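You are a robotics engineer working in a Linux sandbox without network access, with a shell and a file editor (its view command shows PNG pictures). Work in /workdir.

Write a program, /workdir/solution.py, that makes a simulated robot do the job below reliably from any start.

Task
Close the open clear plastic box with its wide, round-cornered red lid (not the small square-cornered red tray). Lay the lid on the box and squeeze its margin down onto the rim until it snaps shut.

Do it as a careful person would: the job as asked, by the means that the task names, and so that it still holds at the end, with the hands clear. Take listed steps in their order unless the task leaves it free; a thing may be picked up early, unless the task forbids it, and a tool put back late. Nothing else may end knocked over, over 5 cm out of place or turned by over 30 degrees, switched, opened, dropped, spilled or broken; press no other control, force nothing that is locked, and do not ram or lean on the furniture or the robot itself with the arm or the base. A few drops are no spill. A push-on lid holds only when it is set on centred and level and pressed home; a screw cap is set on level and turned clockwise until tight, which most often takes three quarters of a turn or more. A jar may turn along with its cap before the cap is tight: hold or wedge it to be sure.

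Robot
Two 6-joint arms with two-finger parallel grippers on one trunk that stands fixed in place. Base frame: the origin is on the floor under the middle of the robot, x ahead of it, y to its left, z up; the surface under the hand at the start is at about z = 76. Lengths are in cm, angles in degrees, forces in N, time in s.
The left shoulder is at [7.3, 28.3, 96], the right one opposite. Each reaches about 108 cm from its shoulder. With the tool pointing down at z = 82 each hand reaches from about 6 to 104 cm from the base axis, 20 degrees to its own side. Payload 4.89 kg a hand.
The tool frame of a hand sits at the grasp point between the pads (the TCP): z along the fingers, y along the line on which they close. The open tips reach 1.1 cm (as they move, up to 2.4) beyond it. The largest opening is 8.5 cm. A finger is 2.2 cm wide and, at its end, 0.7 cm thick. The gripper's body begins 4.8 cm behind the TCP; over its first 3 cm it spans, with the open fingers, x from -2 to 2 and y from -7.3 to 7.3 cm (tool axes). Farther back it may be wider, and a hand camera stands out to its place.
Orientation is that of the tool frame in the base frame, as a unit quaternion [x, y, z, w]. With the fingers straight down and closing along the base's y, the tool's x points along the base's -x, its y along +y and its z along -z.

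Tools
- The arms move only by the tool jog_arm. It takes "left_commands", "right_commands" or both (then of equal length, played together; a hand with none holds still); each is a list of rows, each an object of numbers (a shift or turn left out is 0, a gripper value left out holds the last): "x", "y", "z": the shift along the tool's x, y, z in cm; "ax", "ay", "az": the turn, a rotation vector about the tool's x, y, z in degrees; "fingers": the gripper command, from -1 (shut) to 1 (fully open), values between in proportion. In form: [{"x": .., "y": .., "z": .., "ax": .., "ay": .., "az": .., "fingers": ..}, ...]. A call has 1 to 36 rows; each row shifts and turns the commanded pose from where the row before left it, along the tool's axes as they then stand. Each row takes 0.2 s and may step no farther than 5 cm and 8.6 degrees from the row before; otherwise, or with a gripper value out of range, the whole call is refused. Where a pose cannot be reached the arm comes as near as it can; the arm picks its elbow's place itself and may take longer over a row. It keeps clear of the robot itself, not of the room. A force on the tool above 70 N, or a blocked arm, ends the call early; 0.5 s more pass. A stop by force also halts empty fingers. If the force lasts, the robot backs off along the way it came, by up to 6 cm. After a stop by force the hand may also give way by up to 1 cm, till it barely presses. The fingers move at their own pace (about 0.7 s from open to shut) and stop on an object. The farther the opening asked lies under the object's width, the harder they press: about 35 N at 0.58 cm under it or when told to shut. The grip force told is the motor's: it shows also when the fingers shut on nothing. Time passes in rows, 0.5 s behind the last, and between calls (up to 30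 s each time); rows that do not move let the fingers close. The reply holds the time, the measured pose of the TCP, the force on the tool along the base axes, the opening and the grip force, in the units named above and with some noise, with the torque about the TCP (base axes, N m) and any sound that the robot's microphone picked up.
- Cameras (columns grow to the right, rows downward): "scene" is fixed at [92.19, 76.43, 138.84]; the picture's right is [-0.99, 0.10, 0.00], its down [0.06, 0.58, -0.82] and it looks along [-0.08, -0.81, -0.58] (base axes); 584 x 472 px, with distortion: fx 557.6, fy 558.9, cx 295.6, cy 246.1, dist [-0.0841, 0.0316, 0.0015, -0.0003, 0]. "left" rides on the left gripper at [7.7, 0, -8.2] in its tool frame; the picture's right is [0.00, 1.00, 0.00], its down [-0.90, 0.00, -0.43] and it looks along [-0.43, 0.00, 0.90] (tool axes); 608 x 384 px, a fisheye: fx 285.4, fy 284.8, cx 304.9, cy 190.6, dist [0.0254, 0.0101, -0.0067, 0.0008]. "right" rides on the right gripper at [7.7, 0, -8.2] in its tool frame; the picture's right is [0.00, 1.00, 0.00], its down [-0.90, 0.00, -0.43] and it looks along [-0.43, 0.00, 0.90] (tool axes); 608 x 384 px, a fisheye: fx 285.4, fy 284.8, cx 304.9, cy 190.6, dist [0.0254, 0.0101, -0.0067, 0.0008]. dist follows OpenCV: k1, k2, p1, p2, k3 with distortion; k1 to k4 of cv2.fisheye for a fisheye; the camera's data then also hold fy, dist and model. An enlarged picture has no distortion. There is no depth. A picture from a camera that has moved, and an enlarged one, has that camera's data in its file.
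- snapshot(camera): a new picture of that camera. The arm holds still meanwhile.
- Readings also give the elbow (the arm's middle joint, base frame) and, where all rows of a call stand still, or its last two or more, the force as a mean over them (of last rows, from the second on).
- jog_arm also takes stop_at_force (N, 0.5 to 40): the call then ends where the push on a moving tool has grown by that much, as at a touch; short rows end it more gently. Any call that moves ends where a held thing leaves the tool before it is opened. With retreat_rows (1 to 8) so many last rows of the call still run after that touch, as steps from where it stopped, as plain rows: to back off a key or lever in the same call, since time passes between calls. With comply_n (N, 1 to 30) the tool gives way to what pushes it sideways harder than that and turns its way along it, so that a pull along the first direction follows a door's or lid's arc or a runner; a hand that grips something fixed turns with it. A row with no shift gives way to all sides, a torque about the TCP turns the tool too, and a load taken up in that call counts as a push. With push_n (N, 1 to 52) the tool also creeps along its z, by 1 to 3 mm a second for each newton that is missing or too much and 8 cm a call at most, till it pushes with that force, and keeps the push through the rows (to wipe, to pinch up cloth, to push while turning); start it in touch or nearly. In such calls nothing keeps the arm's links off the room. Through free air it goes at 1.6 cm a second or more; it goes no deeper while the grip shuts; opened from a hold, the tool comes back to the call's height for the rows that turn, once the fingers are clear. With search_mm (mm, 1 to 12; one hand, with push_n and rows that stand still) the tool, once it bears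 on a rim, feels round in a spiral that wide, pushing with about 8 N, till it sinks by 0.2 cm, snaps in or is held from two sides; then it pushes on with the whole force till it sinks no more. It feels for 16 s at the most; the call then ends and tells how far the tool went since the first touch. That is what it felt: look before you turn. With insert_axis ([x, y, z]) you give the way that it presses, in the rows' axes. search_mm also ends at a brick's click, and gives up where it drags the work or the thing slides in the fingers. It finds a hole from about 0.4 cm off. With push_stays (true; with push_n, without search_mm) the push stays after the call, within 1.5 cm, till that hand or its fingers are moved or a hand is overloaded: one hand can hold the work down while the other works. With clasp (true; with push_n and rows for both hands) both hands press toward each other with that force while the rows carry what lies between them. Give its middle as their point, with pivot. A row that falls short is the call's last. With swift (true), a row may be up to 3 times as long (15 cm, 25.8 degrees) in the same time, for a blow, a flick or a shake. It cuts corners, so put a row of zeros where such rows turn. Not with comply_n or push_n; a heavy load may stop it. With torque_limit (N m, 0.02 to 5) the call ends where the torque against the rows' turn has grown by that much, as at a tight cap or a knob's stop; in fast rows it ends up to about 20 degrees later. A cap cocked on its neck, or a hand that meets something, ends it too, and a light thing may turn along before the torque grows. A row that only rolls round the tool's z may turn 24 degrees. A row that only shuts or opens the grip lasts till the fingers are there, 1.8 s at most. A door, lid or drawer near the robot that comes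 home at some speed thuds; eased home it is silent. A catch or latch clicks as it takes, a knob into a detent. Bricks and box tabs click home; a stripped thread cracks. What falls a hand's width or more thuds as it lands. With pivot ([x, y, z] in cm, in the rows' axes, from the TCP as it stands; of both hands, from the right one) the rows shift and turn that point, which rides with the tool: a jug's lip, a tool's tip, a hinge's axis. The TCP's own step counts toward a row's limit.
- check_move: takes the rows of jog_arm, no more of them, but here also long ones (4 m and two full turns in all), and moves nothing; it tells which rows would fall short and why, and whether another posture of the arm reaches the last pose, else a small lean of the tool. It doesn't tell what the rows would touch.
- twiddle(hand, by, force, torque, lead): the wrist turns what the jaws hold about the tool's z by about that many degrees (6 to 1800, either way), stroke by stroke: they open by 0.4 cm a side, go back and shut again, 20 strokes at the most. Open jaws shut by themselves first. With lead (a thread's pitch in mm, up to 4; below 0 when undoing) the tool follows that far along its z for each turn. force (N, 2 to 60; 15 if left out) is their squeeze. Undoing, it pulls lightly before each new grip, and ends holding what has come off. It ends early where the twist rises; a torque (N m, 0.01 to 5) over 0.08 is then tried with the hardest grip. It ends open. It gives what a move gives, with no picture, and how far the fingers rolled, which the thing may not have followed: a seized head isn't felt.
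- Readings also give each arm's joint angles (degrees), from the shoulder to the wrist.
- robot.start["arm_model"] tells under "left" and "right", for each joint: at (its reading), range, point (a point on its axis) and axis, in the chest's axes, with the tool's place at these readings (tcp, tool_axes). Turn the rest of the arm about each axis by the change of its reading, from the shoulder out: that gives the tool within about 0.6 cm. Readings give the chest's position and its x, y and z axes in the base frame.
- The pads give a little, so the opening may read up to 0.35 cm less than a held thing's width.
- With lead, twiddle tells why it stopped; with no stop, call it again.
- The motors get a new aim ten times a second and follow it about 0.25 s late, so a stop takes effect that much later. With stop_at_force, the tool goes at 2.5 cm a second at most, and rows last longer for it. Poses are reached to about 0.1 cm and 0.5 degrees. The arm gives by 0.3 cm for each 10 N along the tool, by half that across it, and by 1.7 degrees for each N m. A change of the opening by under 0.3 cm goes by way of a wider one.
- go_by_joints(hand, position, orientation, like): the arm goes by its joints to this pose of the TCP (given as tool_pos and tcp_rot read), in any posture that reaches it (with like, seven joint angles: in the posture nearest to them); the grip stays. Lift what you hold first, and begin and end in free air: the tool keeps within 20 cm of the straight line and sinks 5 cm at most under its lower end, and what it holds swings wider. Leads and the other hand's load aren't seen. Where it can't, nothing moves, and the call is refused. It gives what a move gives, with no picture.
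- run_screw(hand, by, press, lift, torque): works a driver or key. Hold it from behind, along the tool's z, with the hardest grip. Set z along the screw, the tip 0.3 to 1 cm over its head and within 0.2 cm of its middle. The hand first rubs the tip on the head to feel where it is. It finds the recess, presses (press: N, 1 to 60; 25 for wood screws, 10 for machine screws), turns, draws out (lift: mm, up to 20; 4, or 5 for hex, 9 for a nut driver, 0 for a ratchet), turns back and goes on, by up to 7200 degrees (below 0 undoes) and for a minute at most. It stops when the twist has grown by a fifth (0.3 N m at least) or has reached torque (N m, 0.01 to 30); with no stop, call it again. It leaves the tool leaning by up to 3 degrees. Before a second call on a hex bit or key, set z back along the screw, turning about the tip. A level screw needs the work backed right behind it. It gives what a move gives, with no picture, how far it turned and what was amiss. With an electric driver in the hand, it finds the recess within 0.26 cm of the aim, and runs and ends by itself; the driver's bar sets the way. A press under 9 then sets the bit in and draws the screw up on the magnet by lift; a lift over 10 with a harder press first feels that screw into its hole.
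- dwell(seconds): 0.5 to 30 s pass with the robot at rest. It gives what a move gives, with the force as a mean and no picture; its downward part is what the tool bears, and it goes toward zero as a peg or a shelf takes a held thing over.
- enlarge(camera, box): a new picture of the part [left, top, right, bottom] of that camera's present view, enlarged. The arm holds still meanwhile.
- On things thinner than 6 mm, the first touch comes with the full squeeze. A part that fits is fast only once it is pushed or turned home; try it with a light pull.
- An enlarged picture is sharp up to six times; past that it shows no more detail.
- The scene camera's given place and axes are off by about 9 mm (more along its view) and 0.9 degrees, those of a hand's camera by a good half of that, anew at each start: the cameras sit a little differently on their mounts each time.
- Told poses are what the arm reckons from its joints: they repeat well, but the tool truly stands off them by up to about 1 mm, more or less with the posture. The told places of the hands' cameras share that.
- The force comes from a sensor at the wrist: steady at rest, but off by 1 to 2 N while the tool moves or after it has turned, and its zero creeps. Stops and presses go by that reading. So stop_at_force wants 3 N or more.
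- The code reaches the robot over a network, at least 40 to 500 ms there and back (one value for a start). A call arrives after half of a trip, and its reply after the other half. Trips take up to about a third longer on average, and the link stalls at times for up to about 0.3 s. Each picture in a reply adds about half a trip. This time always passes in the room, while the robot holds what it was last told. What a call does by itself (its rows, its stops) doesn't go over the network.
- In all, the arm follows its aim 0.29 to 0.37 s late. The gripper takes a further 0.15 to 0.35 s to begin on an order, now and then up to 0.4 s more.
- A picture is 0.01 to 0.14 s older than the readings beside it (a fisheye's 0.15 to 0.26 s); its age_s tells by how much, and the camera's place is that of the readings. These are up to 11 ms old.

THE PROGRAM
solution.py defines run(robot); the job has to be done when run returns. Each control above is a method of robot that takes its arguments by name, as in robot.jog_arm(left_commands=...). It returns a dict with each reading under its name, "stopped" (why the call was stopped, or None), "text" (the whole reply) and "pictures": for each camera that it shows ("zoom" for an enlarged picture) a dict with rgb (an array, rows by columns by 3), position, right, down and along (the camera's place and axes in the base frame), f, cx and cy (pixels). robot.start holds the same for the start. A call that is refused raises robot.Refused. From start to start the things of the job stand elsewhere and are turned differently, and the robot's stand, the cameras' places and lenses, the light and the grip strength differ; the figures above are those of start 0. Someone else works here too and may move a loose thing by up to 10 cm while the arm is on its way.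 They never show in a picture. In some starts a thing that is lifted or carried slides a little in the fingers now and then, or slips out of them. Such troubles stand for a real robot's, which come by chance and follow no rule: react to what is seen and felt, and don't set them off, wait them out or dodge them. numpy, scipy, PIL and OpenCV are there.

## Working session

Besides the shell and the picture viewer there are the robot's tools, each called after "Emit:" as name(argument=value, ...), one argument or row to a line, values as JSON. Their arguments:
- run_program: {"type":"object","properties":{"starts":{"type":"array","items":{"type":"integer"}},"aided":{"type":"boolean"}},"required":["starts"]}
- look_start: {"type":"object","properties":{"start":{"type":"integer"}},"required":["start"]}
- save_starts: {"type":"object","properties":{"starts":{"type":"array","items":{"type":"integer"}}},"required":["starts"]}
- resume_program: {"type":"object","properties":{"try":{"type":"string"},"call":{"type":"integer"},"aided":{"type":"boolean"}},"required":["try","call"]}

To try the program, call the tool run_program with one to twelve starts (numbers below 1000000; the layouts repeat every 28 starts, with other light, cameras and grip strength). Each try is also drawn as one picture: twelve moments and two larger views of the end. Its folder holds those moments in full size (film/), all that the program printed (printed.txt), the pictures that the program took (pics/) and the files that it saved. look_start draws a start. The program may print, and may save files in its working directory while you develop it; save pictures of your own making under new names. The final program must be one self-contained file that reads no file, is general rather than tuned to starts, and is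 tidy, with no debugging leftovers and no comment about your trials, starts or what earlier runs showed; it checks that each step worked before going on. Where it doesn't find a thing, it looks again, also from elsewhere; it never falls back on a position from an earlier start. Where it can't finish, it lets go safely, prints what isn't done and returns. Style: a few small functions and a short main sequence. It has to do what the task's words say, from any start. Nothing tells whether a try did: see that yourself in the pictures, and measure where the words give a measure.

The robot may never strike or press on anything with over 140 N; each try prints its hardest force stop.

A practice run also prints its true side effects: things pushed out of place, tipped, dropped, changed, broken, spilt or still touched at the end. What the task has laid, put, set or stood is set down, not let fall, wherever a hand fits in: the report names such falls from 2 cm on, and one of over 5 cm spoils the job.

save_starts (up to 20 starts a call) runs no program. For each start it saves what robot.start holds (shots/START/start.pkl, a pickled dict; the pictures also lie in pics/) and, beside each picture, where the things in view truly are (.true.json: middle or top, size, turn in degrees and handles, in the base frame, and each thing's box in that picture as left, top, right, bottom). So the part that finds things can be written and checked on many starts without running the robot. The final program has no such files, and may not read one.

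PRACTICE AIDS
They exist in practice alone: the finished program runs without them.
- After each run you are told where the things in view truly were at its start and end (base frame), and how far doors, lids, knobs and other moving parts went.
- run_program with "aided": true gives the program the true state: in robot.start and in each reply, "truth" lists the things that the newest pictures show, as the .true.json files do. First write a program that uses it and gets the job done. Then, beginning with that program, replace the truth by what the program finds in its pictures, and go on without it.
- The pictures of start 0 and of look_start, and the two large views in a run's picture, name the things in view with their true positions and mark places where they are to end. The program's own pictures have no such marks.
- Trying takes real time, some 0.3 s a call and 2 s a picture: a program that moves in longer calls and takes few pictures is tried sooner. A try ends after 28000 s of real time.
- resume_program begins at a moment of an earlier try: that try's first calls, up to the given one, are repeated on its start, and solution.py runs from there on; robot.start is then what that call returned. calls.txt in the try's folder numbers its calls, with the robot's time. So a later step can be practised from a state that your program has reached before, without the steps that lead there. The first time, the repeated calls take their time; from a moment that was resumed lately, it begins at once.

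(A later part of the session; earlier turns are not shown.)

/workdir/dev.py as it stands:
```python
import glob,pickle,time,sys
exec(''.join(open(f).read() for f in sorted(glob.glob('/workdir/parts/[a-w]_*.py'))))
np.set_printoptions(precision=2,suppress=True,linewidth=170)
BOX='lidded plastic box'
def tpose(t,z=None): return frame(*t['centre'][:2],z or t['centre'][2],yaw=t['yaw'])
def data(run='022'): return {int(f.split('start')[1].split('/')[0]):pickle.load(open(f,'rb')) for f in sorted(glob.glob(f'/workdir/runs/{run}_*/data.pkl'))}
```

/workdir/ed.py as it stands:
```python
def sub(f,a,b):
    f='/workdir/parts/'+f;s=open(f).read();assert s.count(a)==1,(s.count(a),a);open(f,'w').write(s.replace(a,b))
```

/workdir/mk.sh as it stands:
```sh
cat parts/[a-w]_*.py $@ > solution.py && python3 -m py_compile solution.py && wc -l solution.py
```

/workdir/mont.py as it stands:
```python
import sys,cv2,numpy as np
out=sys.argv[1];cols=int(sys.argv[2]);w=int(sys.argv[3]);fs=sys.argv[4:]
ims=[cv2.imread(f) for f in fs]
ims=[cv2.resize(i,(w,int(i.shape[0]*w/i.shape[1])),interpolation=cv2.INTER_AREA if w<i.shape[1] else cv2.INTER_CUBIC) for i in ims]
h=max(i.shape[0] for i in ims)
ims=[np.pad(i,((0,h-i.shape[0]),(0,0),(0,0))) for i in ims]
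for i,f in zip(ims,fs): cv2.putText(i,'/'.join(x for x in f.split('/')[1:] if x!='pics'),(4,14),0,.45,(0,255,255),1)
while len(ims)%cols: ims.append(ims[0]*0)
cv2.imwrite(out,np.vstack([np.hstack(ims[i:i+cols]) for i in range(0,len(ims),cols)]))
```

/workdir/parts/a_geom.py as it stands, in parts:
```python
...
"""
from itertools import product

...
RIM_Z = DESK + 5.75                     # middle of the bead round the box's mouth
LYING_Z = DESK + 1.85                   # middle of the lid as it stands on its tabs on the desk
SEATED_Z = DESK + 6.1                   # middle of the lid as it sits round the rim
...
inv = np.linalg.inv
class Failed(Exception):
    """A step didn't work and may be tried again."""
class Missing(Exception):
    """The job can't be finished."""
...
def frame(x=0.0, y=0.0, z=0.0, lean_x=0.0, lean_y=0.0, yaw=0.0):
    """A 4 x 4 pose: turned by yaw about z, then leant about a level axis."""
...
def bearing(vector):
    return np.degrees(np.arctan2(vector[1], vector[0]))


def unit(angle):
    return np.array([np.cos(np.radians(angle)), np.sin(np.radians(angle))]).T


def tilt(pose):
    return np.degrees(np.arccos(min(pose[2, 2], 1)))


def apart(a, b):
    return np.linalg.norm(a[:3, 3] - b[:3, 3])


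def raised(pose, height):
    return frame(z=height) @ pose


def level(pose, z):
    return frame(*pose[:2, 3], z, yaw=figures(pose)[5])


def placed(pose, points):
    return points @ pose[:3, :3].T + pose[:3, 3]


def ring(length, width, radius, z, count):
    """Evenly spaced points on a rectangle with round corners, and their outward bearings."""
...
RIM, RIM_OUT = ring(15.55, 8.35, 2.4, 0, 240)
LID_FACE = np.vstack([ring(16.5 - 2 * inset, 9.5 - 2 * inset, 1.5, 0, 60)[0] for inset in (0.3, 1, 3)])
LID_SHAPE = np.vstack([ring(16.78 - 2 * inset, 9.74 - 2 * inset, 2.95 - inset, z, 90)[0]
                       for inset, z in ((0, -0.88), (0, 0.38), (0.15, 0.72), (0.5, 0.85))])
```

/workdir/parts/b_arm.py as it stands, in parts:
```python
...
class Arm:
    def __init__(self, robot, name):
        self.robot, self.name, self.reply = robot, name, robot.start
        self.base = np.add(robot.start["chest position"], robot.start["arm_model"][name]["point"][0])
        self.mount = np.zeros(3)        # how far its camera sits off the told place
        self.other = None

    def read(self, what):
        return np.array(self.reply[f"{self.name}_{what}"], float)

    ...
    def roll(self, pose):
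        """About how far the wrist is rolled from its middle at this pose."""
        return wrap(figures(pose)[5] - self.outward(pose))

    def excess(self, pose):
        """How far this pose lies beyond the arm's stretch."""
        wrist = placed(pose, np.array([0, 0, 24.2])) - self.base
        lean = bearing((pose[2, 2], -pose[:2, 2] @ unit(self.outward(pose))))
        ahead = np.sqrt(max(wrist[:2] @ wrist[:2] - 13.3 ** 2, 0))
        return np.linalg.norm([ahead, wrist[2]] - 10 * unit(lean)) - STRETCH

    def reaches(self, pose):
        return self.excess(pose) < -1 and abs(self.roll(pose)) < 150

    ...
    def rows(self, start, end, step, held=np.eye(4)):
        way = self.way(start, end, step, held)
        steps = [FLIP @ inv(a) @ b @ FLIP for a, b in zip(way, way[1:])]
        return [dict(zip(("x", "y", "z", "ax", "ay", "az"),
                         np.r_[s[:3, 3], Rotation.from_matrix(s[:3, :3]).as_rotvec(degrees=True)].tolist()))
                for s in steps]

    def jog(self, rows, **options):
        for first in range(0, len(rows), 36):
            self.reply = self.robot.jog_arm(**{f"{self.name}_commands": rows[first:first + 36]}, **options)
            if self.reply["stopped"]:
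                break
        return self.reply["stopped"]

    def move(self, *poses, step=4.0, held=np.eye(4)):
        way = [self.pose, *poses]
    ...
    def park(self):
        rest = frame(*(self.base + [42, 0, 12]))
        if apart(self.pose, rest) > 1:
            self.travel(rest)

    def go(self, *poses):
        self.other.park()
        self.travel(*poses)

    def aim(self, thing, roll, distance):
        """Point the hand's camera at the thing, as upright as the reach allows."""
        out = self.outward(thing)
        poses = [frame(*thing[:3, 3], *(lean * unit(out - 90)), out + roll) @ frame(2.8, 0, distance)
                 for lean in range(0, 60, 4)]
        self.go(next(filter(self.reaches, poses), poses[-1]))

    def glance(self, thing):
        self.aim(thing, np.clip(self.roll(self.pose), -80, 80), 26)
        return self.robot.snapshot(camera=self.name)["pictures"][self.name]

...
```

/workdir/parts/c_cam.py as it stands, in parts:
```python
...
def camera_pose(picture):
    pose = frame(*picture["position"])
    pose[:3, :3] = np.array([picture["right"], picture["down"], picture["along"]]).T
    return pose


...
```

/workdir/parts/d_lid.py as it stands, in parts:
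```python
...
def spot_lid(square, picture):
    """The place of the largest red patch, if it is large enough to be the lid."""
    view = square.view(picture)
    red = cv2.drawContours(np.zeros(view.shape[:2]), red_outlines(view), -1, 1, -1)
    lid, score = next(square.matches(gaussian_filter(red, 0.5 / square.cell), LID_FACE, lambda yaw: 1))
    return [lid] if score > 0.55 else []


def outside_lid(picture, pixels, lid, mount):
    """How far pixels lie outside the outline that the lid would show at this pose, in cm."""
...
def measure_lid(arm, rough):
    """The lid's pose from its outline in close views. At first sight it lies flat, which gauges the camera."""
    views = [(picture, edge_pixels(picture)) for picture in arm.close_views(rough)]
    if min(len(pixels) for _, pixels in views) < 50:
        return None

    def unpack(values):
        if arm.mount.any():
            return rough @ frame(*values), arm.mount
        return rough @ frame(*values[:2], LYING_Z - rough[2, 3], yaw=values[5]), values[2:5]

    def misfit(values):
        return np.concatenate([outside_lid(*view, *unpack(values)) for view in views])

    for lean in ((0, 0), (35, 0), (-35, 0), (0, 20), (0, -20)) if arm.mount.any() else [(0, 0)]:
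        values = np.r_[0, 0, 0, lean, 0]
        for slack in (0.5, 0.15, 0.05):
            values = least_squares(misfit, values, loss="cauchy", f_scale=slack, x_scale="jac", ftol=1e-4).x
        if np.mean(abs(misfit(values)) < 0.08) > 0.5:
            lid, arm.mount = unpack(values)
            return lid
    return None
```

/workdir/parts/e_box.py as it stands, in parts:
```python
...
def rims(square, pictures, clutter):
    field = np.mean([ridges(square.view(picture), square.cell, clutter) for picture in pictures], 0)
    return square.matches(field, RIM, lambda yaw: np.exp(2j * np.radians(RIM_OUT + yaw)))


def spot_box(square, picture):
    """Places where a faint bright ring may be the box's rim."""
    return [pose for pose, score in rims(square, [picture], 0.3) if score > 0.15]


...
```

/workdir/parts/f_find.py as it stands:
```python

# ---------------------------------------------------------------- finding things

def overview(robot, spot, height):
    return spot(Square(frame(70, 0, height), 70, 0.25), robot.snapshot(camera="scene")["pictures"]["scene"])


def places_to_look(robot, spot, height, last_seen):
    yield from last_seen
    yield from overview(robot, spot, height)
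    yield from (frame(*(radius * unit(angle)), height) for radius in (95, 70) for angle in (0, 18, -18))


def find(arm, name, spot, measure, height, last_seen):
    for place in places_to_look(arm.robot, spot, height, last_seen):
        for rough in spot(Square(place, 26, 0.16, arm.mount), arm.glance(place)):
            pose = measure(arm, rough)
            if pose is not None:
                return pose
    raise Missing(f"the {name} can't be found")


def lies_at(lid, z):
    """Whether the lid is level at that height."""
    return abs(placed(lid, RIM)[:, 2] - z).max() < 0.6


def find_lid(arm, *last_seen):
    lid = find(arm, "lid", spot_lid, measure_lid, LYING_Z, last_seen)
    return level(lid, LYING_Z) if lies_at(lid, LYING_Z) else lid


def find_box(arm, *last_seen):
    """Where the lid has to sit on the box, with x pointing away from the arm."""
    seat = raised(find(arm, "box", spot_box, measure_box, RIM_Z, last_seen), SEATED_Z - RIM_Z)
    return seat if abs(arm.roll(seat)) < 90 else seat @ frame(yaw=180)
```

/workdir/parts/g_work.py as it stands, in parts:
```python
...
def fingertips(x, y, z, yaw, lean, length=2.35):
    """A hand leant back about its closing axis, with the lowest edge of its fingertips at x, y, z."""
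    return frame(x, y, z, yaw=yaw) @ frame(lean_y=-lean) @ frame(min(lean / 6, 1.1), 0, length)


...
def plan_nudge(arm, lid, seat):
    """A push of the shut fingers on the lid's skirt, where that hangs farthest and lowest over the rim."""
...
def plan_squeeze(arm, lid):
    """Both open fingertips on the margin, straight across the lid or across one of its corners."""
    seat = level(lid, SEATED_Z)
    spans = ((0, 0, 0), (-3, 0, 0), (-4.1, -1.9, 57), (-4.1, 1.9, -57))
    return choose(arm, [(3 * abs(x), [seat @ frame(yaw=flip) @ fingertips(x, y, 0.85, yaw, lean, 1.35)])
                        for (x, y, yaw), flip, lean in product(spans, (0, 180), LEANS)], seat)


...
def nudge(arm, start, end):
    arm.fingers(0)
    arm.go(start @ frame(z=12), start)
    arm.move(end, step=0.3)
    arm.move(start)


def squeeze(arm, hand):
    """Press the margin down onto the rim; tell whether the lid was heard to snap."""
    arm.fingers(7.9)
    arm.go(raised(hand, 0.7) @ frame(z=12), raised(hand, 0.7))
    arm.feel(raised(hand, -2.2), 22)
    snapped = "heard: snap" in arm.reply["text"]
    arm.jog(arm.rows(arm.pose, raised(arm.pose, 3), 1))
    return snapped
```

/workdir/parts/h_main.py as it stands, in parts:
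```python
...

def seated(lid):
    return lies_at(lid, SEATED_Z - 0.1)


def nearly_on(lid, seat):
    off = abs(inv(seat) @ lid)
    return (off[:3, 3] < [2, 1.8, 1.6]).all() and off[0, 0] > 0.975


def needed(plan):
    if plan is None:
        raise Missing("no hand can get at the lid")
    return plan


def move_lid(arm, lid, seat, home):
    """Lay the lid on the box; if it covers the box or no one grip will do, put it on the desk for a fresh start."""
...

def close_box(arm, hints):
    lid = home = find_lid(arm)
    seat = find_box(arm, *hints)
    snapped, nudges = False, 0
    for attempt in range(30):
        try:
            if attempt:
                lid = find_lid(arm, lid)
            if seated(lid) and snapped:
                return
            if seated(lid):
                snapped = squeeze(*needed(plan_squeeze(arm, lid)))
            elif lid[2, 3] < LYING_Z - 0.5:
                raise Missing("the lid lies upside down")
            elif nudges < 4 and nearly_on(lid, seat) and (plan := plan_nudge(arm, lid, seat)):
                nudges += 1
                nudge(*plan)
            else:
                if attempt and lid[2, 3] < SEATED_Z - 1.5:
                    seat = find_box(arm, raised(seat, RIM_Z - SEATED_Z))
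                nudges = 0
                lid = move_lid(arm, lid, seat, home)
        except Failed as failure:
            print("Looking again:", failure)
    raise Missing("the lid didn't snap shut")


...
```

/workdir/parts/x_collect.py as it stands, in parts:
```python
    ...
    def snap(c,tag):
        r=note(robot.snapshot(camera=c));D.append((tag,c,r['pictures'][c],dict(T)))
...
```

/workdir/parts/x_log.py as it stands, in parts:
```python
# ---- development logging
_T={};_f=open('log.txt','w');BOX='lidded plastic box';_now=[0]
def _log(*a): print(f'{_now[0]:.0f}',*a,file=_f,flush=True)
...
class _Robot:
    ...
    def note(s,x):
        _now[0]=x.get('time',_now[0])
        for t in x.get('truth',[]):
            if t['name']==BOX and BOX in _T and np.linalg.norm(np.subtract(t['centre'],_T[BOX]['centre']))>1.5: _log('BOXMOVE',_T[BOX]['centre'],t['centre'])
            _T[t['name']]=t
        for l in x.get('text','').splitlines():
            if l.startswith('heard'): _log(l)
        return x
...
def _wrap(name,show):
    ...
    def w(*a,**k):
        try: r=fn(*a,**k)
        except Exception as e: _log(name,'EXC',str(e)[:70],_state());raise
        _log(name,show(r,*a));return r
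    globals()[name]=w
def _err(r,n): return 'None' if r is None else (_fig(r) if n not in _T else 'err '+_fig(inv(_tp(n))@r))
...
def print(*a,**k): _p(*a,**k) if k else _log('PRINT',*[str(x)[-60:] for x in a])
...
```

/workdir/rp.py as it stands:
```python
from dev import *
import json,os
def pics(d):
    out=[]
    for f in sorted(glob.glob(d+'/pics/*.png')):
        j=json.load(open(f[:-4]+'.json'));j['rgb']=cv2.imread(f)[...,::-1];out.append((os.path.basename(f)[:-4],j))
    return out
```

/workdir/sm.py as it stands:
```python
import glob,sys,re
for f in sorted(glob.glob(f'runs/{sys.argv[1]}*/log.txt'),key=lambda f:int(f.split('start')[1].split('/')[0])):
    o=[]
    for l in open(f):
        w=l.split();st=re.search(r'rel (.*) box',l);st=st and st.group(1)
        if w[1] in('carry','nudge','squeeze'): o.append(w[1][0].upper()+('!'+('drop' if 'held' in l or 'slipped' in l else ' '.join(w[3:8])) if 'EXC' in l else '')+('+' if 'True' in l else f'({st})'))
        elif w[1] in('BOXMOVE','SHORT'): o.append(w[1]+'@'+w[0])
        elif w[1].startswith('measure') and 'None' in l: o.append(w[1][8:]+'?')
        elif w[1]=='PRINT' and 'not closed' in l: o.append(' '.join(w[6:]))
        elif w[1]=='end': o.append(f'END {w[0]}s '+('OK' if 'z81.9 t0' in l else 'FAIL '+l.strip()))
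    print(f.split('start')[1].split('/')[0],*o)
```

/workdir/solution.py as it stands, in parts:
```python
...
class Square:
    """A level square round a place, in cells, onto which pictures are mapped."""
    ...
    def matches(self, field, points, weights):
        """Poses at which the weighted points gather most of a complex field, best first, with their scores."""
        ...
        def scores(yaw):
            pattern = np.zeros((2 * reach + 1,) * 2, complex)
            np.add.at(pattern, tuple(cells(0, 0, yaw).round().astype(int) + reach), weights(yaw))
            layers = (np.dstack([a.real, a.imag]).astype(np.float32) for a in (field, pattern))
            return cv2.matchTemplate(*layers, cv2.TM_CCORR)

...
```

```bash
cd /workdir && cat > t15.py <<'E'
from mkl import *
from scipy.sparse import lil_matrix
D=pickle.load(open('my/lids.pkl','rb'));Z=np.zeros(3)
def shape(s): return np.vstack([ring(s[0]-2*i,s[1]-2*i,s[2]-i,z,90)[0] for i,z in((s[7],s[3]),(0,s[4]),(0.15,s[5]),(0.5,s[6]))])
def out(p,px,pts,m):
    c=camera_pose(p)@m;l=placed(inv(c),pts);q=l[:,:2]/l[:,2:]*p['f']+[p['cx'],p['cy']]
    hull=q[cv2.convexHull(q.astype(np.float32),returnPoints=False)[:,0]]
    n=unit(bearing((np.roll(hull,-1,0)-hull).T)-90)
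    return (px@n.T-(hull*n).sum(1)).max(1)*0.05
R=[]
for d,L in D.items():
    K=[(level(lid,st[0]),[(p,px[::2]) for p,px in V]) for lid,V,st in L if st[1]==0 and st[0] in(77.85,82.1,81.9) and abs(lid[2,3]-st[0])<.6]
    K=K[:1]+K[1:][-3:]
    if len(K)>=3: R.append((d,K))
def rr(K,S,x):
    m=frame(*x[:6])
    return np.concatenate([out(p,px,placed(lid@frame(x[7+3*i],x[8+3*i],yaw=x[9+3*i]),S),m)-x[6] for i,(lid,V) in enumerate(K) for p,px in V])
def rob(r,c=.05): return np.sign(r)*c*np.sqrt(np.log1p((r/c)**2))
if __name__=='__main__':
  s0=np.array([16.78,9.74,2.95,-.88,.38,.72,.85,0])
  X=[np.zeros(7+3*len(K)) for d,K in R];s=s0.copy();PW=np.r_[[.25]*6,3]
  def f(K,S,x,c): return np.r_[rob(rr(K,S,x),c),x[:7]*PW]
  for it,c in enumerate([1,1,.3,.1,.05,.05,.05,.05,.05,.05,.05,.05]):
    S=shape(s);Ss=[shape(s+e*.01) for e in np.eye(8)];H=np.diag([0,0,0,0,1,1,4,1.]);g=H@(s-s0);B=[]
    for (d,K),x in zip(R,X):
        r=rr(K,S,x);w=1/np.sqrt(1+(r/c)**2)
        Js=np.array([(rr(K,q,x)-r)/.01 for q in Ss]).T*w[:,None];Jx=np.array([(rr(K,S,x+e*.01)-r)/.01 for e in np.eye(len(x))]).T*w[:,None]
        P=np.zeros(len(x));P[:7]=PW**2;A=inv(Jx.T@Jx+np.diag(P));gx=Jx.T@(r*w)+P*x;C=Js.T@Jx
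        H=H+Js.T@Js-C@A@C.T;g=g+Js.T@(r*w)-C@A@gx;B.append((A,gx,C))
    ds=-np.linalg.solve(H,g);s+=ds
    for x,(A,gx,C) in zip(X,B): x-=A@(gx+C.T@ds)
  print(s)
  for (d,K),x in zip(R,X): print(d[5:],x[:7],f'{np.median(abs(rr(K,shape(s),x))):.3f}')
  print(np.mean([x[:7] for x in X],0),np.std([x[:7] for x in X],0))
E
time python3 t15.py
```

```text
[16.92  9.72  2.98 -0.95  0.59  0.76  0.85  0.03]
033_start0 [-0.53  0.59 -1.04 -0.11 -0.28 -0.13 -0.02] 0.020
033_start13 [-0.16  0.25  0.06 -0.48  0.2   0.23 -0.02] 0.028
033_start7 [ 0.37 -0.01  1.27  0.02  0.06  0.23 -0.01] 0.021
036_start3 [ 0.05 -0.17  0.11  0.21 -0.54 -0.42 -0.01] 0.016
039_start1 [-0.02 -0.37 -0.11  0.06 -0.43 -0.3  -0.  ] 0.016
039_start11 [-0.2   0.06  0.56  0.15 -0.01 -0.19  0.01] 0.022
039_start13 [-0.16  0.21  0.03 -0.51  0.17  0.19 -0.02] 0.021
039_start14 [-0.38 -0.17  0.22 -0.01  0.22  0.09 -0.  ] 0.021
039_start15 [ 0.15 -0.44 -0.02  0.35  0.54  0.07  0.02] 0.036
039_start21 [ 0.23 -0.02 -0.33  0.14  0.19  0.   -0.01] 0.017
039_start3 [-0.03 -0.27  0.1   0.03 -0.4  -0.3  -0.02] 0.016
039_start9 [ 0.1  -0.55  0.88 -0.2   0.14  0.16  0.01] 0.027
040_start110 [ 0.33  0.61  0.29 -0.21  0.38  0.17  0.01] 0.019
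040_start114 [-0.46  0.16 -0.48  0.22 -0.26 -0.01  0.  ] 0.021
040_start117 [ 0.23 -0.17  0.92  0.11 -0.04 -0.   -0.01] 0.020
040_start118 [ 0.11 -0.78  0.56 -0.36  0.2   0.   -0.01] 0.021
040_start120 [-0.03 -0.15  0.02  0.3   0.02  0.04 -0.01] 0.017
040_start122 [ 0.72 -0.31  0.41 -0.08  0.16  0.09  0.  ] 0.020
040_start124 [-0.22  0.28 -0.44 -0.2   0.    0.1  -0.03] 0.027
040_start128 [-0.17  0.12 -0.57 -0.15 -0.11 -0.03 -0.02] 0.033
040_start15 [ 0.18 -0.48 -0.02  0.28  0.58 -0.04  0.02] 0.036
040_start39 [-0.27  0.47 -1.   -0.05  0.01 -0.03 -0.  ] 0.015
040_start54 [ 0.01 -0.06 -0.86  0.19 -0.1  -0.07 -0.01] 0.017
[-0.01 -0.05  0.02 -0.01  0.03 -0.01 -0.01] [0.28 0.35 0.58 0.24 0.28 0.17 0.01]
real	0m16.178s
user	0m16.288s
sys	0m0.077s
```

```bash
cd /workdir && cat > t16.py <<'E'
from t15 import *
def ls(f,x):
    for c in(.5,.15,.05): x=least_squares(f,x,loss='cauchy',f_scale=c,x_scale='jac',ftol=1e-4).x
    return x
def ev(s,n):
    S=shape(s);E=[]
    for d,L in D.items():
        lid,V,_=L[0]
        x=ls(lambda x:np.concatenate([out(p,px,placed(lid@frame(*x[:2],yaw=x[2]),S),frame(*x[3:])) for p,px in V]+[np.tile(x[6:]*.05,25)]),np.zeros(3+n));m=frame(*x[3:])
        for lid,V,st in L[1:8]:
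            if abs(lid[2,3]-st[0])>.7: continue
            q=lid@frame(*ls(lambda x:np.concatenate([out(p,px,placed(lid@frame(*x),S),m) for p,px in V]),np.zeros(6)))
            E.append((q[2,3]-st[0],tilt(q)-st[1],st[1]))
    E=np.array(E);F=E[E[:,2]==0];print(n,len(E),'z mean/std/max',E[:,0].mean().round(2),E[:,0].std().round(2),abs(E[:,0]).max().round(2),'flat tilt',np.percentile(F[:,1],[50,90,100]),'tilted err',np.sort(E[E[:,2]>0,1])[[0,1,-2,-1]],'true tilts',sorted(set(E[:,2])))
ev([16.78,9.74,2.95,-.88,.38,.72,.85,0],3)
for n in(3,6): ev([16.9,9.7,2.97,-.93,.58,.76,.85,0],n)
E
time python3 t16.py
```

```text
3 93 z mean/std/max 0.02 0.13 0.5 flat tilt [1.48 2.57 4.51] tilted err [-11.68 -11.34   7.23   8.99] true tilts [np.float64(0.0), np.float64(4.0), np.float64(5.0), np.float64(6.0), np.float64(7.0), np.float64(10.0), np.float64(11.0), np.float64(13.0), np.float64(15.0)]
3 93 z mean/std/max -0.02 0.12 0.56 flat tilt [0.58 1.09 3.28] tilted err [-12.44 -12.41   5.8   12.05] true tilts [np.float64(0.0), np.float64(4.0), np.float64(5.0), np.float64(6.0), np.float64(7.0), np.float64(10.0), np.float64(11.0), np.float64(13.0), np.float64(15.0)]
6 93 z mean/std/max -0.03 0.13 0.56 flat tilt [0.53 1.25 3.23] tilted err [-12.69 -12.61   5.93  12.18] true tilts [np.float64(0.0), np.float64(4.0), np.float64(5.0), np.float64(6.0), np.float64(7.0), np.float64(10.0), np.float64(11.0), np.float64(13.0), np.float64(15.0)]
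real	0m23.759s
user	0m23.896s
sys	0m0.048s
```

```bash
cd /workdir && sed -i 's/^            E.append(.*/&\n            if abs(E[-1][1])>1.5 or abs(E[-1][0])>.25: print(d[5:],st,np.round(E[-1][:2],1),[int(100*np.mean(abs(out(p,px,placed(q,S),m))<.08)) for p,px in V],end=" | ")/; /^ev(\[16.78/d; s/for n in(3,6)/for n in(3,)/' t16.py && python3 t16.py
```

```text
033_start13 (83.2, 6.0) [-0.1 12. ] [87, 69, 65] | 036_start3 (78.4, 13.0) [ -0.6 -12.4] [100, 100, 98] | 036_start3 (78.3, 13.0) [ -0.4 -12.4] [93, 99, 99] | 036_start3 (78.4, 13.0) [ -0.6 -12.3] [94, 95, 94] | 040_start117 (83.2, 5.0) [-0.2  5.8] [99, 99, 98] | 040_start122 (83.2, 5.0) [-0.1  5.1] [97, 95, 94] | 040_start124 (77.85, 0) [0.  3.2] [59, 87, 99] | 040_start128 (83.0, 10.0) [ 0.2 -2.2] [63, 69, 75] | 040_start128 (82.1, 0.0) [0.1 1.9] [68, 58, 58] | 040_start128 (81.9, 0.0) [0.4 3.3] [52, 52, 56] | 040_start128 (82.3, 7.0) [-0.3 -6.5] [58, 97, 100] | 3 93 z mean/std/max -0.02 0.12 0.56 flat tilt [0.58 1.09 3.28] tilted err [-12.44 -12.41   5.8   12.05] true tilts [np.float64(0.0), np.float64(4.0), np.float64(5.0), np.float64(6.0), np.float64(7.0), np.float64(10.0), np.float64(11.0), np.float64(13.0), np.float64(15.0)]
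```

```bash
cd /workdir && python3 - <<'E'
from ed import sub
sub('a_geom.py','''ring(16.78 - 2 * inset, 9.74 - 2 * inset, 2.95 - inset, z, 90)[0]
                       for inset, z in ((0, -0.88), (0, 0.38), (0.15, 0.72), (0.5, 0.85))])''','''ring(16.9 - 2 * inset, 9.7 - 2 * inset, 2.97 - inset, z, 90)[0]
                       for inset, z in ((0, -0.93), (0, 0.58), (0.15, 0.76), (0.5, 0.85))])''')
E
cat > t17.py <<'E'
from dev import *
import json
def tr(s,name):
    for c in ['scene','left','right']:
        for t in json.load(open(f'shots/{s}/pics/000_{c}.true.json'))['things']:
            if t['name']==name: return t
for s in range(28):
    b,l=tr(s,BOX),tr(s,'lid')
    if b and l: print(s,np.round(l['centre'][:2]),np.round(b['centre'][:2]),round(apart(tpose(b),tpose(l))),end=' | ')
E
python3 t17.py; grep -h "rims 1" runs/039*/log.txt runs/040*/log.txt | awk '$1<9{printf "%s/%s ",$4,$5}'; echo;  grep -h "rims 1" runs/039*/log.txt runs/040*/log.txt | awk '$1>9{printf "%s/%s ",$4,$5}'; echo; grep -h "rims 3" runs/039*/log.txt runs/040*/log.txt | awk '{printf "%s/%s ",$4,$5}'
```

```text
0 [ 85. -11.] [106.  23.] 40 | 1 [ 85. -11.] [96.  9.] 23 | 2 [81. -1.] [96. 31.] 35 | 3 [ 85. -11.] [84.  6.] 18 | 4 [81. -8.] [88. 16.] 24 | 5 [81. -8.] [92. 19.] 29 | 6 [81. -8.] [104.  27.] 42 | 7 [81. -8.] [103.  28.] 41 | 8 [85. -4.] [96. 25.] 32 | 9 [ 81. -15.] [99. -2.] 22 | 11 [81. -8.] [108.  25.] 42 | 12 [81. -1.] [104.  33.] 41 | 13 [81. -8.] [100.  17.] 31 | 14 [85. -4.] [108.  30.] 41 | 15 [81. -8.] [104.  14.] 32 | 16 [81. -1.] [101.  20.] 29 | 17 [81. -8.] [103.  28.] 42 | 18 [81. -8.] [105.  18.] 35 | 19 [81. -8.] [97.  8.] 22 | 20 [81. -8.] [103.  30.] 43 | 21 [ 81. -15.] [93. -0.] 19 | 22 [81. -8.] [96.  7.] 21 | 23 [81. -8.] [92. 10.] 21 | 25 [81. -8.] [102.  16.]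 31 | 26 [ 78. -33.] [74. 28.] 61 | 27 [81. -1.] [103.  33.] 40 | 0.39/0.21 0.69/0.30 0.28/0.37 0.48/0.28 0.53/0.27 0.30/0.32 0.67/0.29 0.43/0.24 0.80/0.26 0.61/0.33 0.32/0.26 0.35/0.29 
0.64/0.14 0.75/0.20 0.32/0.13 0.19/0.18 0.32/0.35 0.17/0.16 0.57/0.17 0.54/0.25 0.56/0.21 0.49/0.17 0.68/0.18 0.48/0.15 0.47/0.16 0.75/0.17 0.66/0.17 0.20/0.11 0.23/0.24 0.29/0.27 0.82/0.19 0.49/0.24 0.72/0.17 0.71/0.17 0.83/0.18 
0.85/0.05 0.85/0.85 0.74/0.20 0.15/0.09 0.14/0.11 0.14/0.10 0.13/0.04 0.14/0.11 0.83/0.09 0.83/0.06 0.82/0.07 0.84/0.06 0.83/0.05 0.77/0.07 0.77/0.09 0.75/0.08 0.71/0.03 0.64/0.03 0.16/0.15 0.18/0.16 0.17/0.16 0.80/0.03 0.79/0.05 0.73/0.03 0.79/0.04 0.92/0.92 
```

```bash
cd /workdir && python3 - <<'E'
import json,collections,numpy as np
A=collections.defaultdict(dict)
for s in range(28):
    for c in ['scene','left','right']:
        for t in json.load(open(f'shots/{s}/pics/000_{c}.true.json'))['things']:
            A[t['name']][s]=t
for n,d in A.items():
    t=list(d.values())[0];print(n,len(d),t.get('size'),t.get('centre'))
E
python3 mont.py my/m.png 4 400 shots/{0,2,3,6,9,10,12,19,21,24,26,27}/pics/000_scene.png
```

```text
lidded plastic box 28 [16.2, 9.0, 6.1] [105.6, 22.9, 79.0]
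lid 26 [17.0, 9.8, 1.7] [84.9, -11.3, 77.8]
brass hex nut 26 [1.5, 1.3, 0.6] [72.8, -40.3, 78.5]
flat digital scale tare button 24 None [82.7, -32.4, 77.9]
M8 thread gauge 25 [5.0, 5.0, 3.4] [72.8, -40.3, 77.7]
M6 thread gauge 23 [5.0, 5.0, 3.4] [67.2, -45.9, 77.7]
flat digital scale 14 [17.0, 22.0, 1.8] [92.6, -34.6, 76.9]
thin hex bolt 18 [1.2, 1.0, 2.0] [56.1, -42.9, 77.8]
beech bolt stand 13 [10.0, 3.4, 2.4] [57.3, -55.9, 77.2]
thick hex bolt 10 [2.0, 1.7, 3.1] [54.9, -58.2, 78.2]
marker pen 9 [13.5, 2.0, 1.8] [65.8, -58.7, 76.9]
bench sponge 10 None [84.2, -51.6, 77.6]
glass cleaner bottle 2 [9.9, 5.2, 22.5] [89.1, -58.0, 87.2]
glass cleaner bottle trigger 4 None [90.6, -55.3, 94.0]
black hex nut 1 [1.5, 1.3, 0.6] [87.0, 26.7, 76.7]
undersize washer 1 [1.6, 1.6, 0.2] [86.9, 22.8, 76.5]
blue goods tray 1 [14.0, 9.0, 2.2] [89.0, 27.0, 77.1]
long hex bolt 1 [1.5, 1.3, 2.5] [91.0, 31.0, 76.9]
large washer 1 [2.4, 2.4, 0.2] [91.0, 23.0, 76.5]
pen 1 [14.2, 1.2, 1.0] [87.5, 45.0, 76.5]
```

View /workdir/my/m.png

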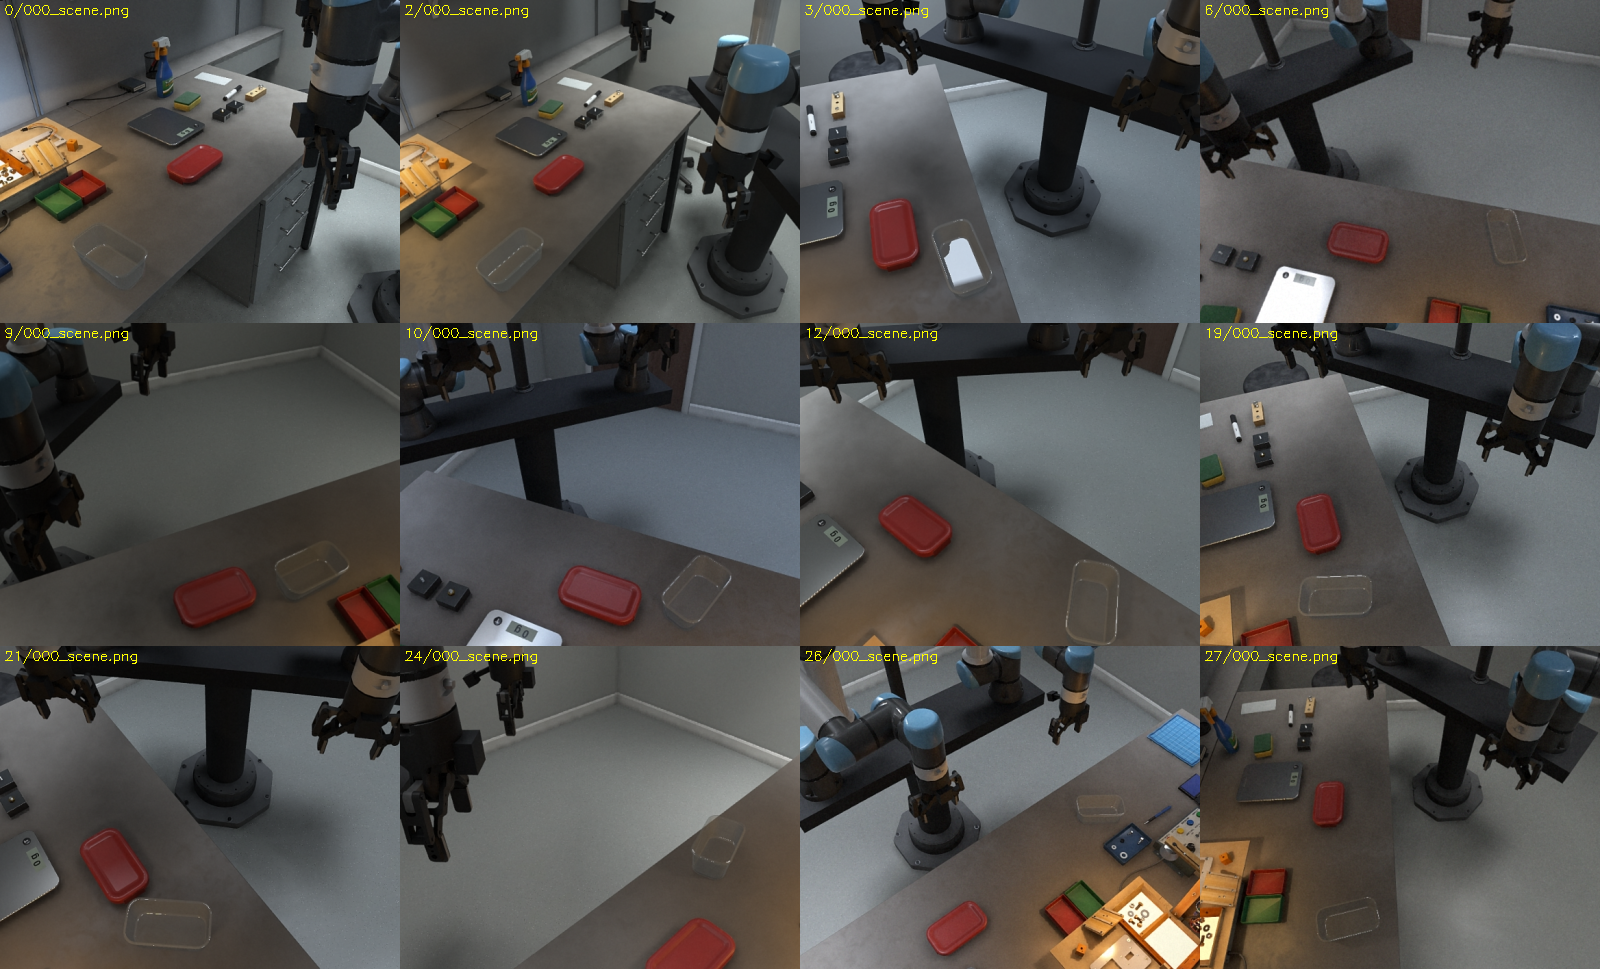

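```bash
cd /workdir && python3 - <<'E'
from dev import *
import json
def tr(s,name):
    for c in ['scene','left','right']:
        for t in json.load(open(f'shots/{s}/pics/000_{c}.true.json'))['things']:
            if t['name']==name: return t
D=pickle.load(open('my/lids.pkl','rb'))
for d,L in D.items():
    t=tr(int(d.split('start')[1])%28,'lid')
    if t: print(d[5:],round(apart(tpose(t),L[0][0]),1),end=' | ')
E
echo; python3 sm.py 039; python3 sm.py 040
```

```text
033_start0 0.1 | 033_start13 0.1 | 033_start7 0.1 | 036_start11 0.2 | 036_start21 0.2 | 036_start3 0.2 | 039_start1 0.1 | 039_start11 0.3 | 039_start13 0.1 | 039_start14 0.1 | 039_start15 0.1 | 039_start21 0.2 | 039_start3 0.2 | 039_start9 0.1 | 040_start110 0.1 | 040_start114 0.1 | 040_start117 0.2 | 040_start118 0.1 | 040_start120 0.2 | 040_start124 0.2 | 040_start128 0.1 | 040_start15 0.1 | 040_start39 0.2 | 040_start54 0.1 | 
1 C(0.4 0.1 0 z82.9 t7) N(0.0 0.0 0 z82.1 t0) S+ END 119s OK
3 C(-0.7 0.2 0 z83.0 t10) N(0.0 -0.0 0 z82.1 t0) S+ END 147s OK
9 C(-0.2 0.1 0 z82.5 t4) N(-0.0 0.0 0 z82.1 t0) S+ END 120s OK
11 C!drop(-19.5 -8.3 8 z77.8 t0) C(-0.5 0.0 0 z82.8 t7) N(0.0 0.0 0 z82.1 t0) S+ END 162s OK
13 C(0.2 0.0 0 z82.5 t4) N(0.0 0.0 0 z82.1 t0) S+ END 113s OK
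14 C(0.6 -0.0 -1 z82.8 t7) N(0.0 -0.0 0 z82.1 t0) S+ END 124s OK
15 SHORT@38 C!the left hand fell short(-1.5 31.5 -85 z77.8 t0) SHORT@66 C!the left hand fell short(-1.5 31.5 -85 z77.8 t0) SHORT@93 C!the left hand fell short(-1.5 31.5 -85 z77.8 t0) SHORT@121 C!the left hand fell short(-1.5 31.5 -85 z77.8 t0) SHORT@148 C!the left hand fell short(-1.5 31.5 -85 z77.8 t0) SHORT@175 C!the left hand fell short(-1.5 31.5 -85 z77.8 t0) SHORT@202 C!the left hand fell short(-1.5 31.5 -85 z77.8 t0) SHORT@230 C!the left hand fell short(-1.5 31.5 -85 z77.8 t0) C(0.5 0.4 -1 z83.0 t10) N(0.0 0.0 0 z82.1 t0) S+ END 327s OK
21 C(-0.1 0.0 0 z82.5 t4) N(0.0 -0.0 0 z82.1 t0) S+ END 142s OK
15 C(0.6 -0.0 1 z82.8 t7) N(-0.1 -0.1 1 z82.1 t0) S+ END 113s OK
39 box? box? box? C!drop(-25.9 -11.6 11 z77.8 t0) C!drop(-25.6 -11.5 10 z77.8 t0) C!drop(-24.8 -11.6 9 z77.8 t0) C(-0.4 -0.0 -1 z82.9 t7) N(0.0 0.0 0 z82.1 t0) S+ END 342s OK
54 C(-0.5 0.4 1 z83.0 t10) N(0.1 0.1 0 z82.1 t0) S+ END 140s OK
110 C!drop(-40.6 -33.2 32 z77.8 t0) C!drop(-0.9 -0.0 0 z82.8 t7) N(0.1 0.1 0 z82.1 t0) S+ END 176s OK
114 C(-0.7 0.1 1 z83.0 t10) N(0.0 -0.0 0 z82.1 t0) S+ END 115s OK
116 box? box? box? box? box? SHORT@99 closed: the right hand fell short END 104s FAIL 104 end | rel 11.3 21.5 33 z77.8 t0 box 87.9 15.6 -168 t0
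117 C!drop(0.9 12.7 16 z77.8 t0) C(0.7 -0.3 0 z83.2 t5) N(-0.0 0.1 0 z82.1 t0) S+ END 154s OK
118 C(0.5 0.1 1 z82.8 t7) N(-0.1 0.1 0 z82.1 t0) S+ END 120s OK
120 C!drop(-1.0 2.3 7 z83.0 t15) C(15.9 -27.3 -83 z77.8 t0) C(-1.0 -0.2 0 z83.0 t10) N(0.1 -0.1 0 z82.1 t0) S+ END 201s OK
122 C(1.1 -0.2 0 z83.2 t5) N(-0.1 0.0 0 z82.1 t0) S+ END 132s OK
124 C!drop(8.8 32.5 53 z77.8 t0) C(0.5 -0.0 0 z82.8 t7) N(-0.0 0.1 0 z82.1 t0) S+ END 152s OK
128 C(0.6 0.3 -1 z83.0 t10) N(-0.1 -0.0 0 z82.1 t0) S+ BOXMOVE@128 SHORT@128 C!the left hand fell short(0.1 0.4 0 z82.3 t7) END 148s OK
```

```bash
cd /workdir && cp -r parts old/parts040 && python3 - <<'E'
from ed import sub
sub('a_geom.py','from itertools import product','from collections import namedtuple\nfrom contextlib import suppress\nfrom itertools import product')
sub('b_arm.py','''        self.other = None
''','''        self.heard_snap = False
        self.other = None
''')
sub('b_arm.py','''            self.reply = self.robot.jog_arm(**{f"{self.name}_commands": rows[first:first + 36]}, **options)
''','''            try:
                self.reply = self.robot.jog_arm(**{f"{self.name}_commands": rows[first:first + 36]}, **options)
            except self.robot.Refused as refusal:
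                raise Failed(refusal) from None
            self.heard_snap |= "heard: snap" in self.reply["text"]
''')
sub('b_arm.py','''        poses = [frame(*thing[:3, 3], *(lean * unit(out - 90)), out + roll) @ frame(2.8, 0, distance)
                 for lean in range(0, 60, 4)]
        self.go(next(filter(self.reaches, poses), poses[-1]))
''','''        for lean in range(0, 60, 4):
            pose = frame(*thing[:3, 3], *(lean * unit(out - 90)), out + roll) @ frame(2.8, 0, distance)
            if self.reaches(pose):
                return self.go(pose)
        raise Failed("the place is too far off to look at")
''')
sub('d_lid.py','''    """The place of the largest red patch, if it is large enough to be the lid."""''','''    """The place of the largest red patch, with the share of the lid that it would fill."""''')
sub('d_lid.py','''    lid, score = next(square.matches(gaussian_filter(red, 0.5 / square.cell), LID_FACE, lambda yaw: 1))
    return [lid] if score > 0.55 else []
''','''    return [next(square.matches(gaussian_filter(red, 0.5 / square.cell), LID_FACE, lambda yaw: 1))]
''')
sub('d_lid.py','''        for slack in (0.5, 0.15, 0.05):
            values = least_squares(misfit, values, loss="cauchy", f_scale=slack, x_scale="jac", ftol=1e-4).x
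        if np.mean(abs(misfit(values)) < 0.08) > 0.5:
''','''        for loss, slack in (("cauchy", 0.5), ("arctan", 0.3), ("arctan", 0.1)):
            values = least_squares(misfit, values, loss=loss, f_scale=slack, x_scale=[1, 1, 1, 5, 5, 5], ftol=1e-4).x
        if np.sum(abs(misfit(values)) < 0.1) > 220:
''')
sub('e_box.py','''    """Places where a faint bright ring may be the box's rim."""
    return [pose for pose, score in rims(square, [picture], 0.3) if score > 0.15]''','''    """Places where a faint bright ring may be the box's rim, with their scores."""
    return sorted(rims(square, [picture], 0.3), key=lambda match: -match[1])''')
open('parts/f_find.py','w').write('''

# ---------------------------------------------------------------- finding things

Thing = namedtuple("Thing", "name height spot measure clear_score faint_score")
LID = Thing("lid", LYING_Z, spot_lid, measure_lid, 0.6, 0.45)
BOX = Thing("box", RIM_Z, spot_box, measure_box, 0.3, 0.15)


def spotted(thing, square, picture, least):
    return [pose for pose, score in thing.spot(square, picture) if score > least]


def places_to_look(robot, thing, last_seen):
    yield from last_seen
    scene = robot.snapshot(camera="scene")["pictures"]["scene"]
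    yield from spotted(thing, Square(frame(88, 0, thing.height), 55, 0.25), scene, thing.faint_score)
    yield from (frame(*(radius * unit(angle)), thing.height) for radius in (100, 78) for angle in (0, 15, -15))


def find(arm, thing, last_seen):
    for least in (thing.clear_score, thing.faint_score):
        for place in places_to_look(arm.robot, thing, last_seen):
            with suppress(Failed):
                for rough in spotted(thing, Square(place, 26, 0.16, arm.mount), arm.glance(place), least):
                    if (pose := thing.measure(arm, rough)) is not None:
                        return pose
    raise Missing(f"the {thing.name} can't be found")


def lies_at(lid, z):
    """Whether the lid is level at that height."""
    return abs(placed(lid, RIM)[:, 2] - z).max() < 0.6


def find_lid(arm, *last_seen):
    lid = find(arm, LID, last_seen)
    return level(lid, LYING_Z) if lies_at(lid, LYING_Z) else lid


def find_box(arm, *last_seen):
    """Where the lid has to sit on the box, with x pointing away from the arm."""
    seat = raised(find(arm, BOX, last_seen), SEATED_Z - RIM_Z)
    return seat if abs(arm.roll(seat)) < 90 else seat @ frame(yaw=180)
'''.lstrip('\n').join(['\n','\n']))
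sub('g_work.py','''    """Press the margin down onto the rim; tell whether the lid was heard to snap."""''','''    """Press the margin down onto the rim with both fingertips."""''')
sub('g_work.py','''    snapped = "heard: snap" in arm.reply["text"]
''','')
sub('g_work.py','''    return snapped
''','')
s=open('parts/h_main.py').read()
s=s[:s.index('def close_box')]+'''def survey(arm):
    """Find the lid and the box; the arm nearer to the box does the looking from then on."""
    lid, seat = find_lid(arm), find_box(arm)
    return survey(arm.other) if arm.other.excess(seat) < arm.excess(seat) - 10 else (arm, lid, seat)


def close_box(arm, lid, seat):
    """Look at the lid and take the step that its place calls for, until it is heard to snap."""
    home, nudges = lid, 0
    for attempt in range(30):
        try:
            if seated(lid):
                squeeze(*needed(plan_squeeze(arm, lid)))
            elif lid[2, 3] < LYING_Z - 0.5:
                raise Missing("the lid lies upside down")
            elif nudges < 4 and nearly_on(lid, seat) and (plan := plan_nudge(arm, lid, seat)):
                nudges += 1
                nudge(*plan)
            else:
                if attempt and lid[2, 3] < SEATED_Z - 1.5:
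                    seat = find_box(arm, raised(seat, RIM_Z - SEATED_Z))
                nudges = 0
                lid = move_lid(arm, lid, seat, home)
        except Failed as failure:
            print("Looking again:", failure)
        lid = find_lid(arm, lid)
        if (arm.heard_snap or arm.other.heard_snap) and abs(lid[2, 3] - SEATED_Z) < 1.5:
            return
    raise Missing("the lid didn't snap shut")


def run(robot):
    left, right = Arm(robot, "left"), Arm(robot, "right")
    left.other, right.other = right, left
    park(left, right)
    try:
        close_box(*survey(left))
        print("The lid has snapped shut.")
    except Missing as failure:
        print("The box is not closed:", failure)
    park(left, right)
'''
s=s.replace('def survey','''def park(*arms):
    for arm in arms:
        with suppress(Failed):
            arm.park()


def survey''')
open('parts/h_main.py','w').write(s)
s=open('parts/x_log.py').read().replace('BOX','_B').replace('_BMOVE','BOXMOVE')
s=s.replace("            _T[t['name']]=t","            if t['name']!=_B and t['name'] in _T and not(t['name']=='lid' and _held[0]) and np.linalg.norm(np.subtract(t['centre'],_T[t['name']]['centre']))>2: _log('MOVED',t['name'],_T[t['name']]['centre'],t['centre'])\n            _T[t['name']]=t")
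s=s.replace("_now=[0]","_now=[0];_held=[0]").replace("        try: r=fn(*a,**k)\n","        try:\n            r=fn(*a,**k)\n            if name in('pinch','measure_lid'): _held[0]=name=='pinch'\n")
open('parts/x_log.py','w').write(s)
E
sed -i "s/in('BOXMOVE','SHORT')/in('BOXMOVE','SHORT','MOVED')/" sm.py; sed -i "s/^BOX=/BOXN=/" dev.py; sh mk.sh parts/x_log.py; grep -n -B3 -A2 "# ------" solution.py | grep -c "^[0-9]*-$"; cat > t18.py <<'E'
from mkl import *
import mkl,dev
D=pickle.load(open('my/lids.pkl','rb'));dev.edge_pixels=lambda p:p['px'];E=[];N=[]
for d,L in D.items():
    a=A()
    for i,(lid,V,st) in enumerate(L[:8]):
        a.v=[dict(p,px=px) for p,px in V];t=time.time()
        q=measure_lid(a,level(lid,lid[2,3]+(i>0)*np.random.uniform(-1.5,1.5))@frame(*np.random.normal(0,.6,2),yaw=np.random.normal(0,3)))
        if q is None: print('None',d,i);continue
        N.append((sum(np.sum(abs(outside_lid(p,px,q,a.mount))<.1) for p,px in V),time.time()-t,apart(q,lid)))
        if st[1]==0 and i and abs(lid[2,3]-st[0])<.7: E.append((q[2,3]-st[0],tilt(q)))
print(np.percentile(E,[0,10,50,90,100],0).T,np.percentile(N,[0,10,50,90,100],0).T)
E
python3 t18.py
```

```text
643 solution.py
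27
[[-0.11 -0.06 -0.    0.08  0.35]
 [ 0.07  0.22  0.56  1.06  3.14]] [[283.   343.7  409.5  430.3  454.  ]
 [  0.05   0.07   0.08   0.11   0.14]
 [  0.02   0.03   0.06   0.11   0.17]]
```

```bash
cd /workdir && python3 - <<'E'
from ed import sub
sub('h_main.py','''def seated(lid):
    return lies_at(lid, SEATED_Z - 0.1)


''','')
sub('h_main.py','if seated(lid):','if lies_at(lid, SEATED_Z):')
E
sh mk.sh parts/x_log.py
```

```text
639 solution.py
```

Emit:
run_program(
  starts=[116],
  aided=true,
)

```text
start 116: the program ran to its end; ended at 437 s after 215 calls; force stops 0; side effects: none; picture: runs/041_start116/film.png
truly, at the start (base frame, cm): lidded plastic box middle [87.9, 15.6, 79.0], turned -168.0 degrees; brass hex nut middle [69.3, -36.8, 78.5], turned -133.0 degrees; M8 thread gauge middle [69.3, -36.8, 77.7], turned -133.0 degrees; M6 thread gauge middle [63.6, -42.4, 77.7], turned -136.0 degrees; flat digital scale tare button middle [79.1, -28.9, 77.9], slid to -0.0 (shut 0.0, open 0.2); thin hex bolt middle [56.1, -50.0, 77.8], turned -135.0 degrees; lid middle [81.3, -7.8, 77.8], turned -135.0 degrees
truly, at the end (base frame, cm): lidded plastic box middle [88.5, 15.9, 79.0], turned -169.0 degrees; thin hex bolt middle [56.1, -50.0, 77.8], turned -135.0 degrees; thick hex bolt middle [51.4, -54.7, 78.2], turned -135.0 degrees; beech bolt stand middle [53.7, -52.3, 77.2], turned -135.0 degrees; M6 thread gauge middle [63.6, -42.4, 77.7], turned -136.0 degrees; brass hex nut middle [69.3, -36.8, 78.5], turned -133.0 degrees; marker pen middle [62.2, -55.2, 76.9], turned -127.0 degrees; M8 thread gauge middle [69.3, -36.8, 77.7], turned -133.0 degrees; bench sponge middle [80.6, -48.1, 77.6]
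truly, parts that move: flat digital scale tare button slides from 0 (shut) to 2 (open) mm: -0 at the start, -0 to -0 on the way, -0 at the end
```

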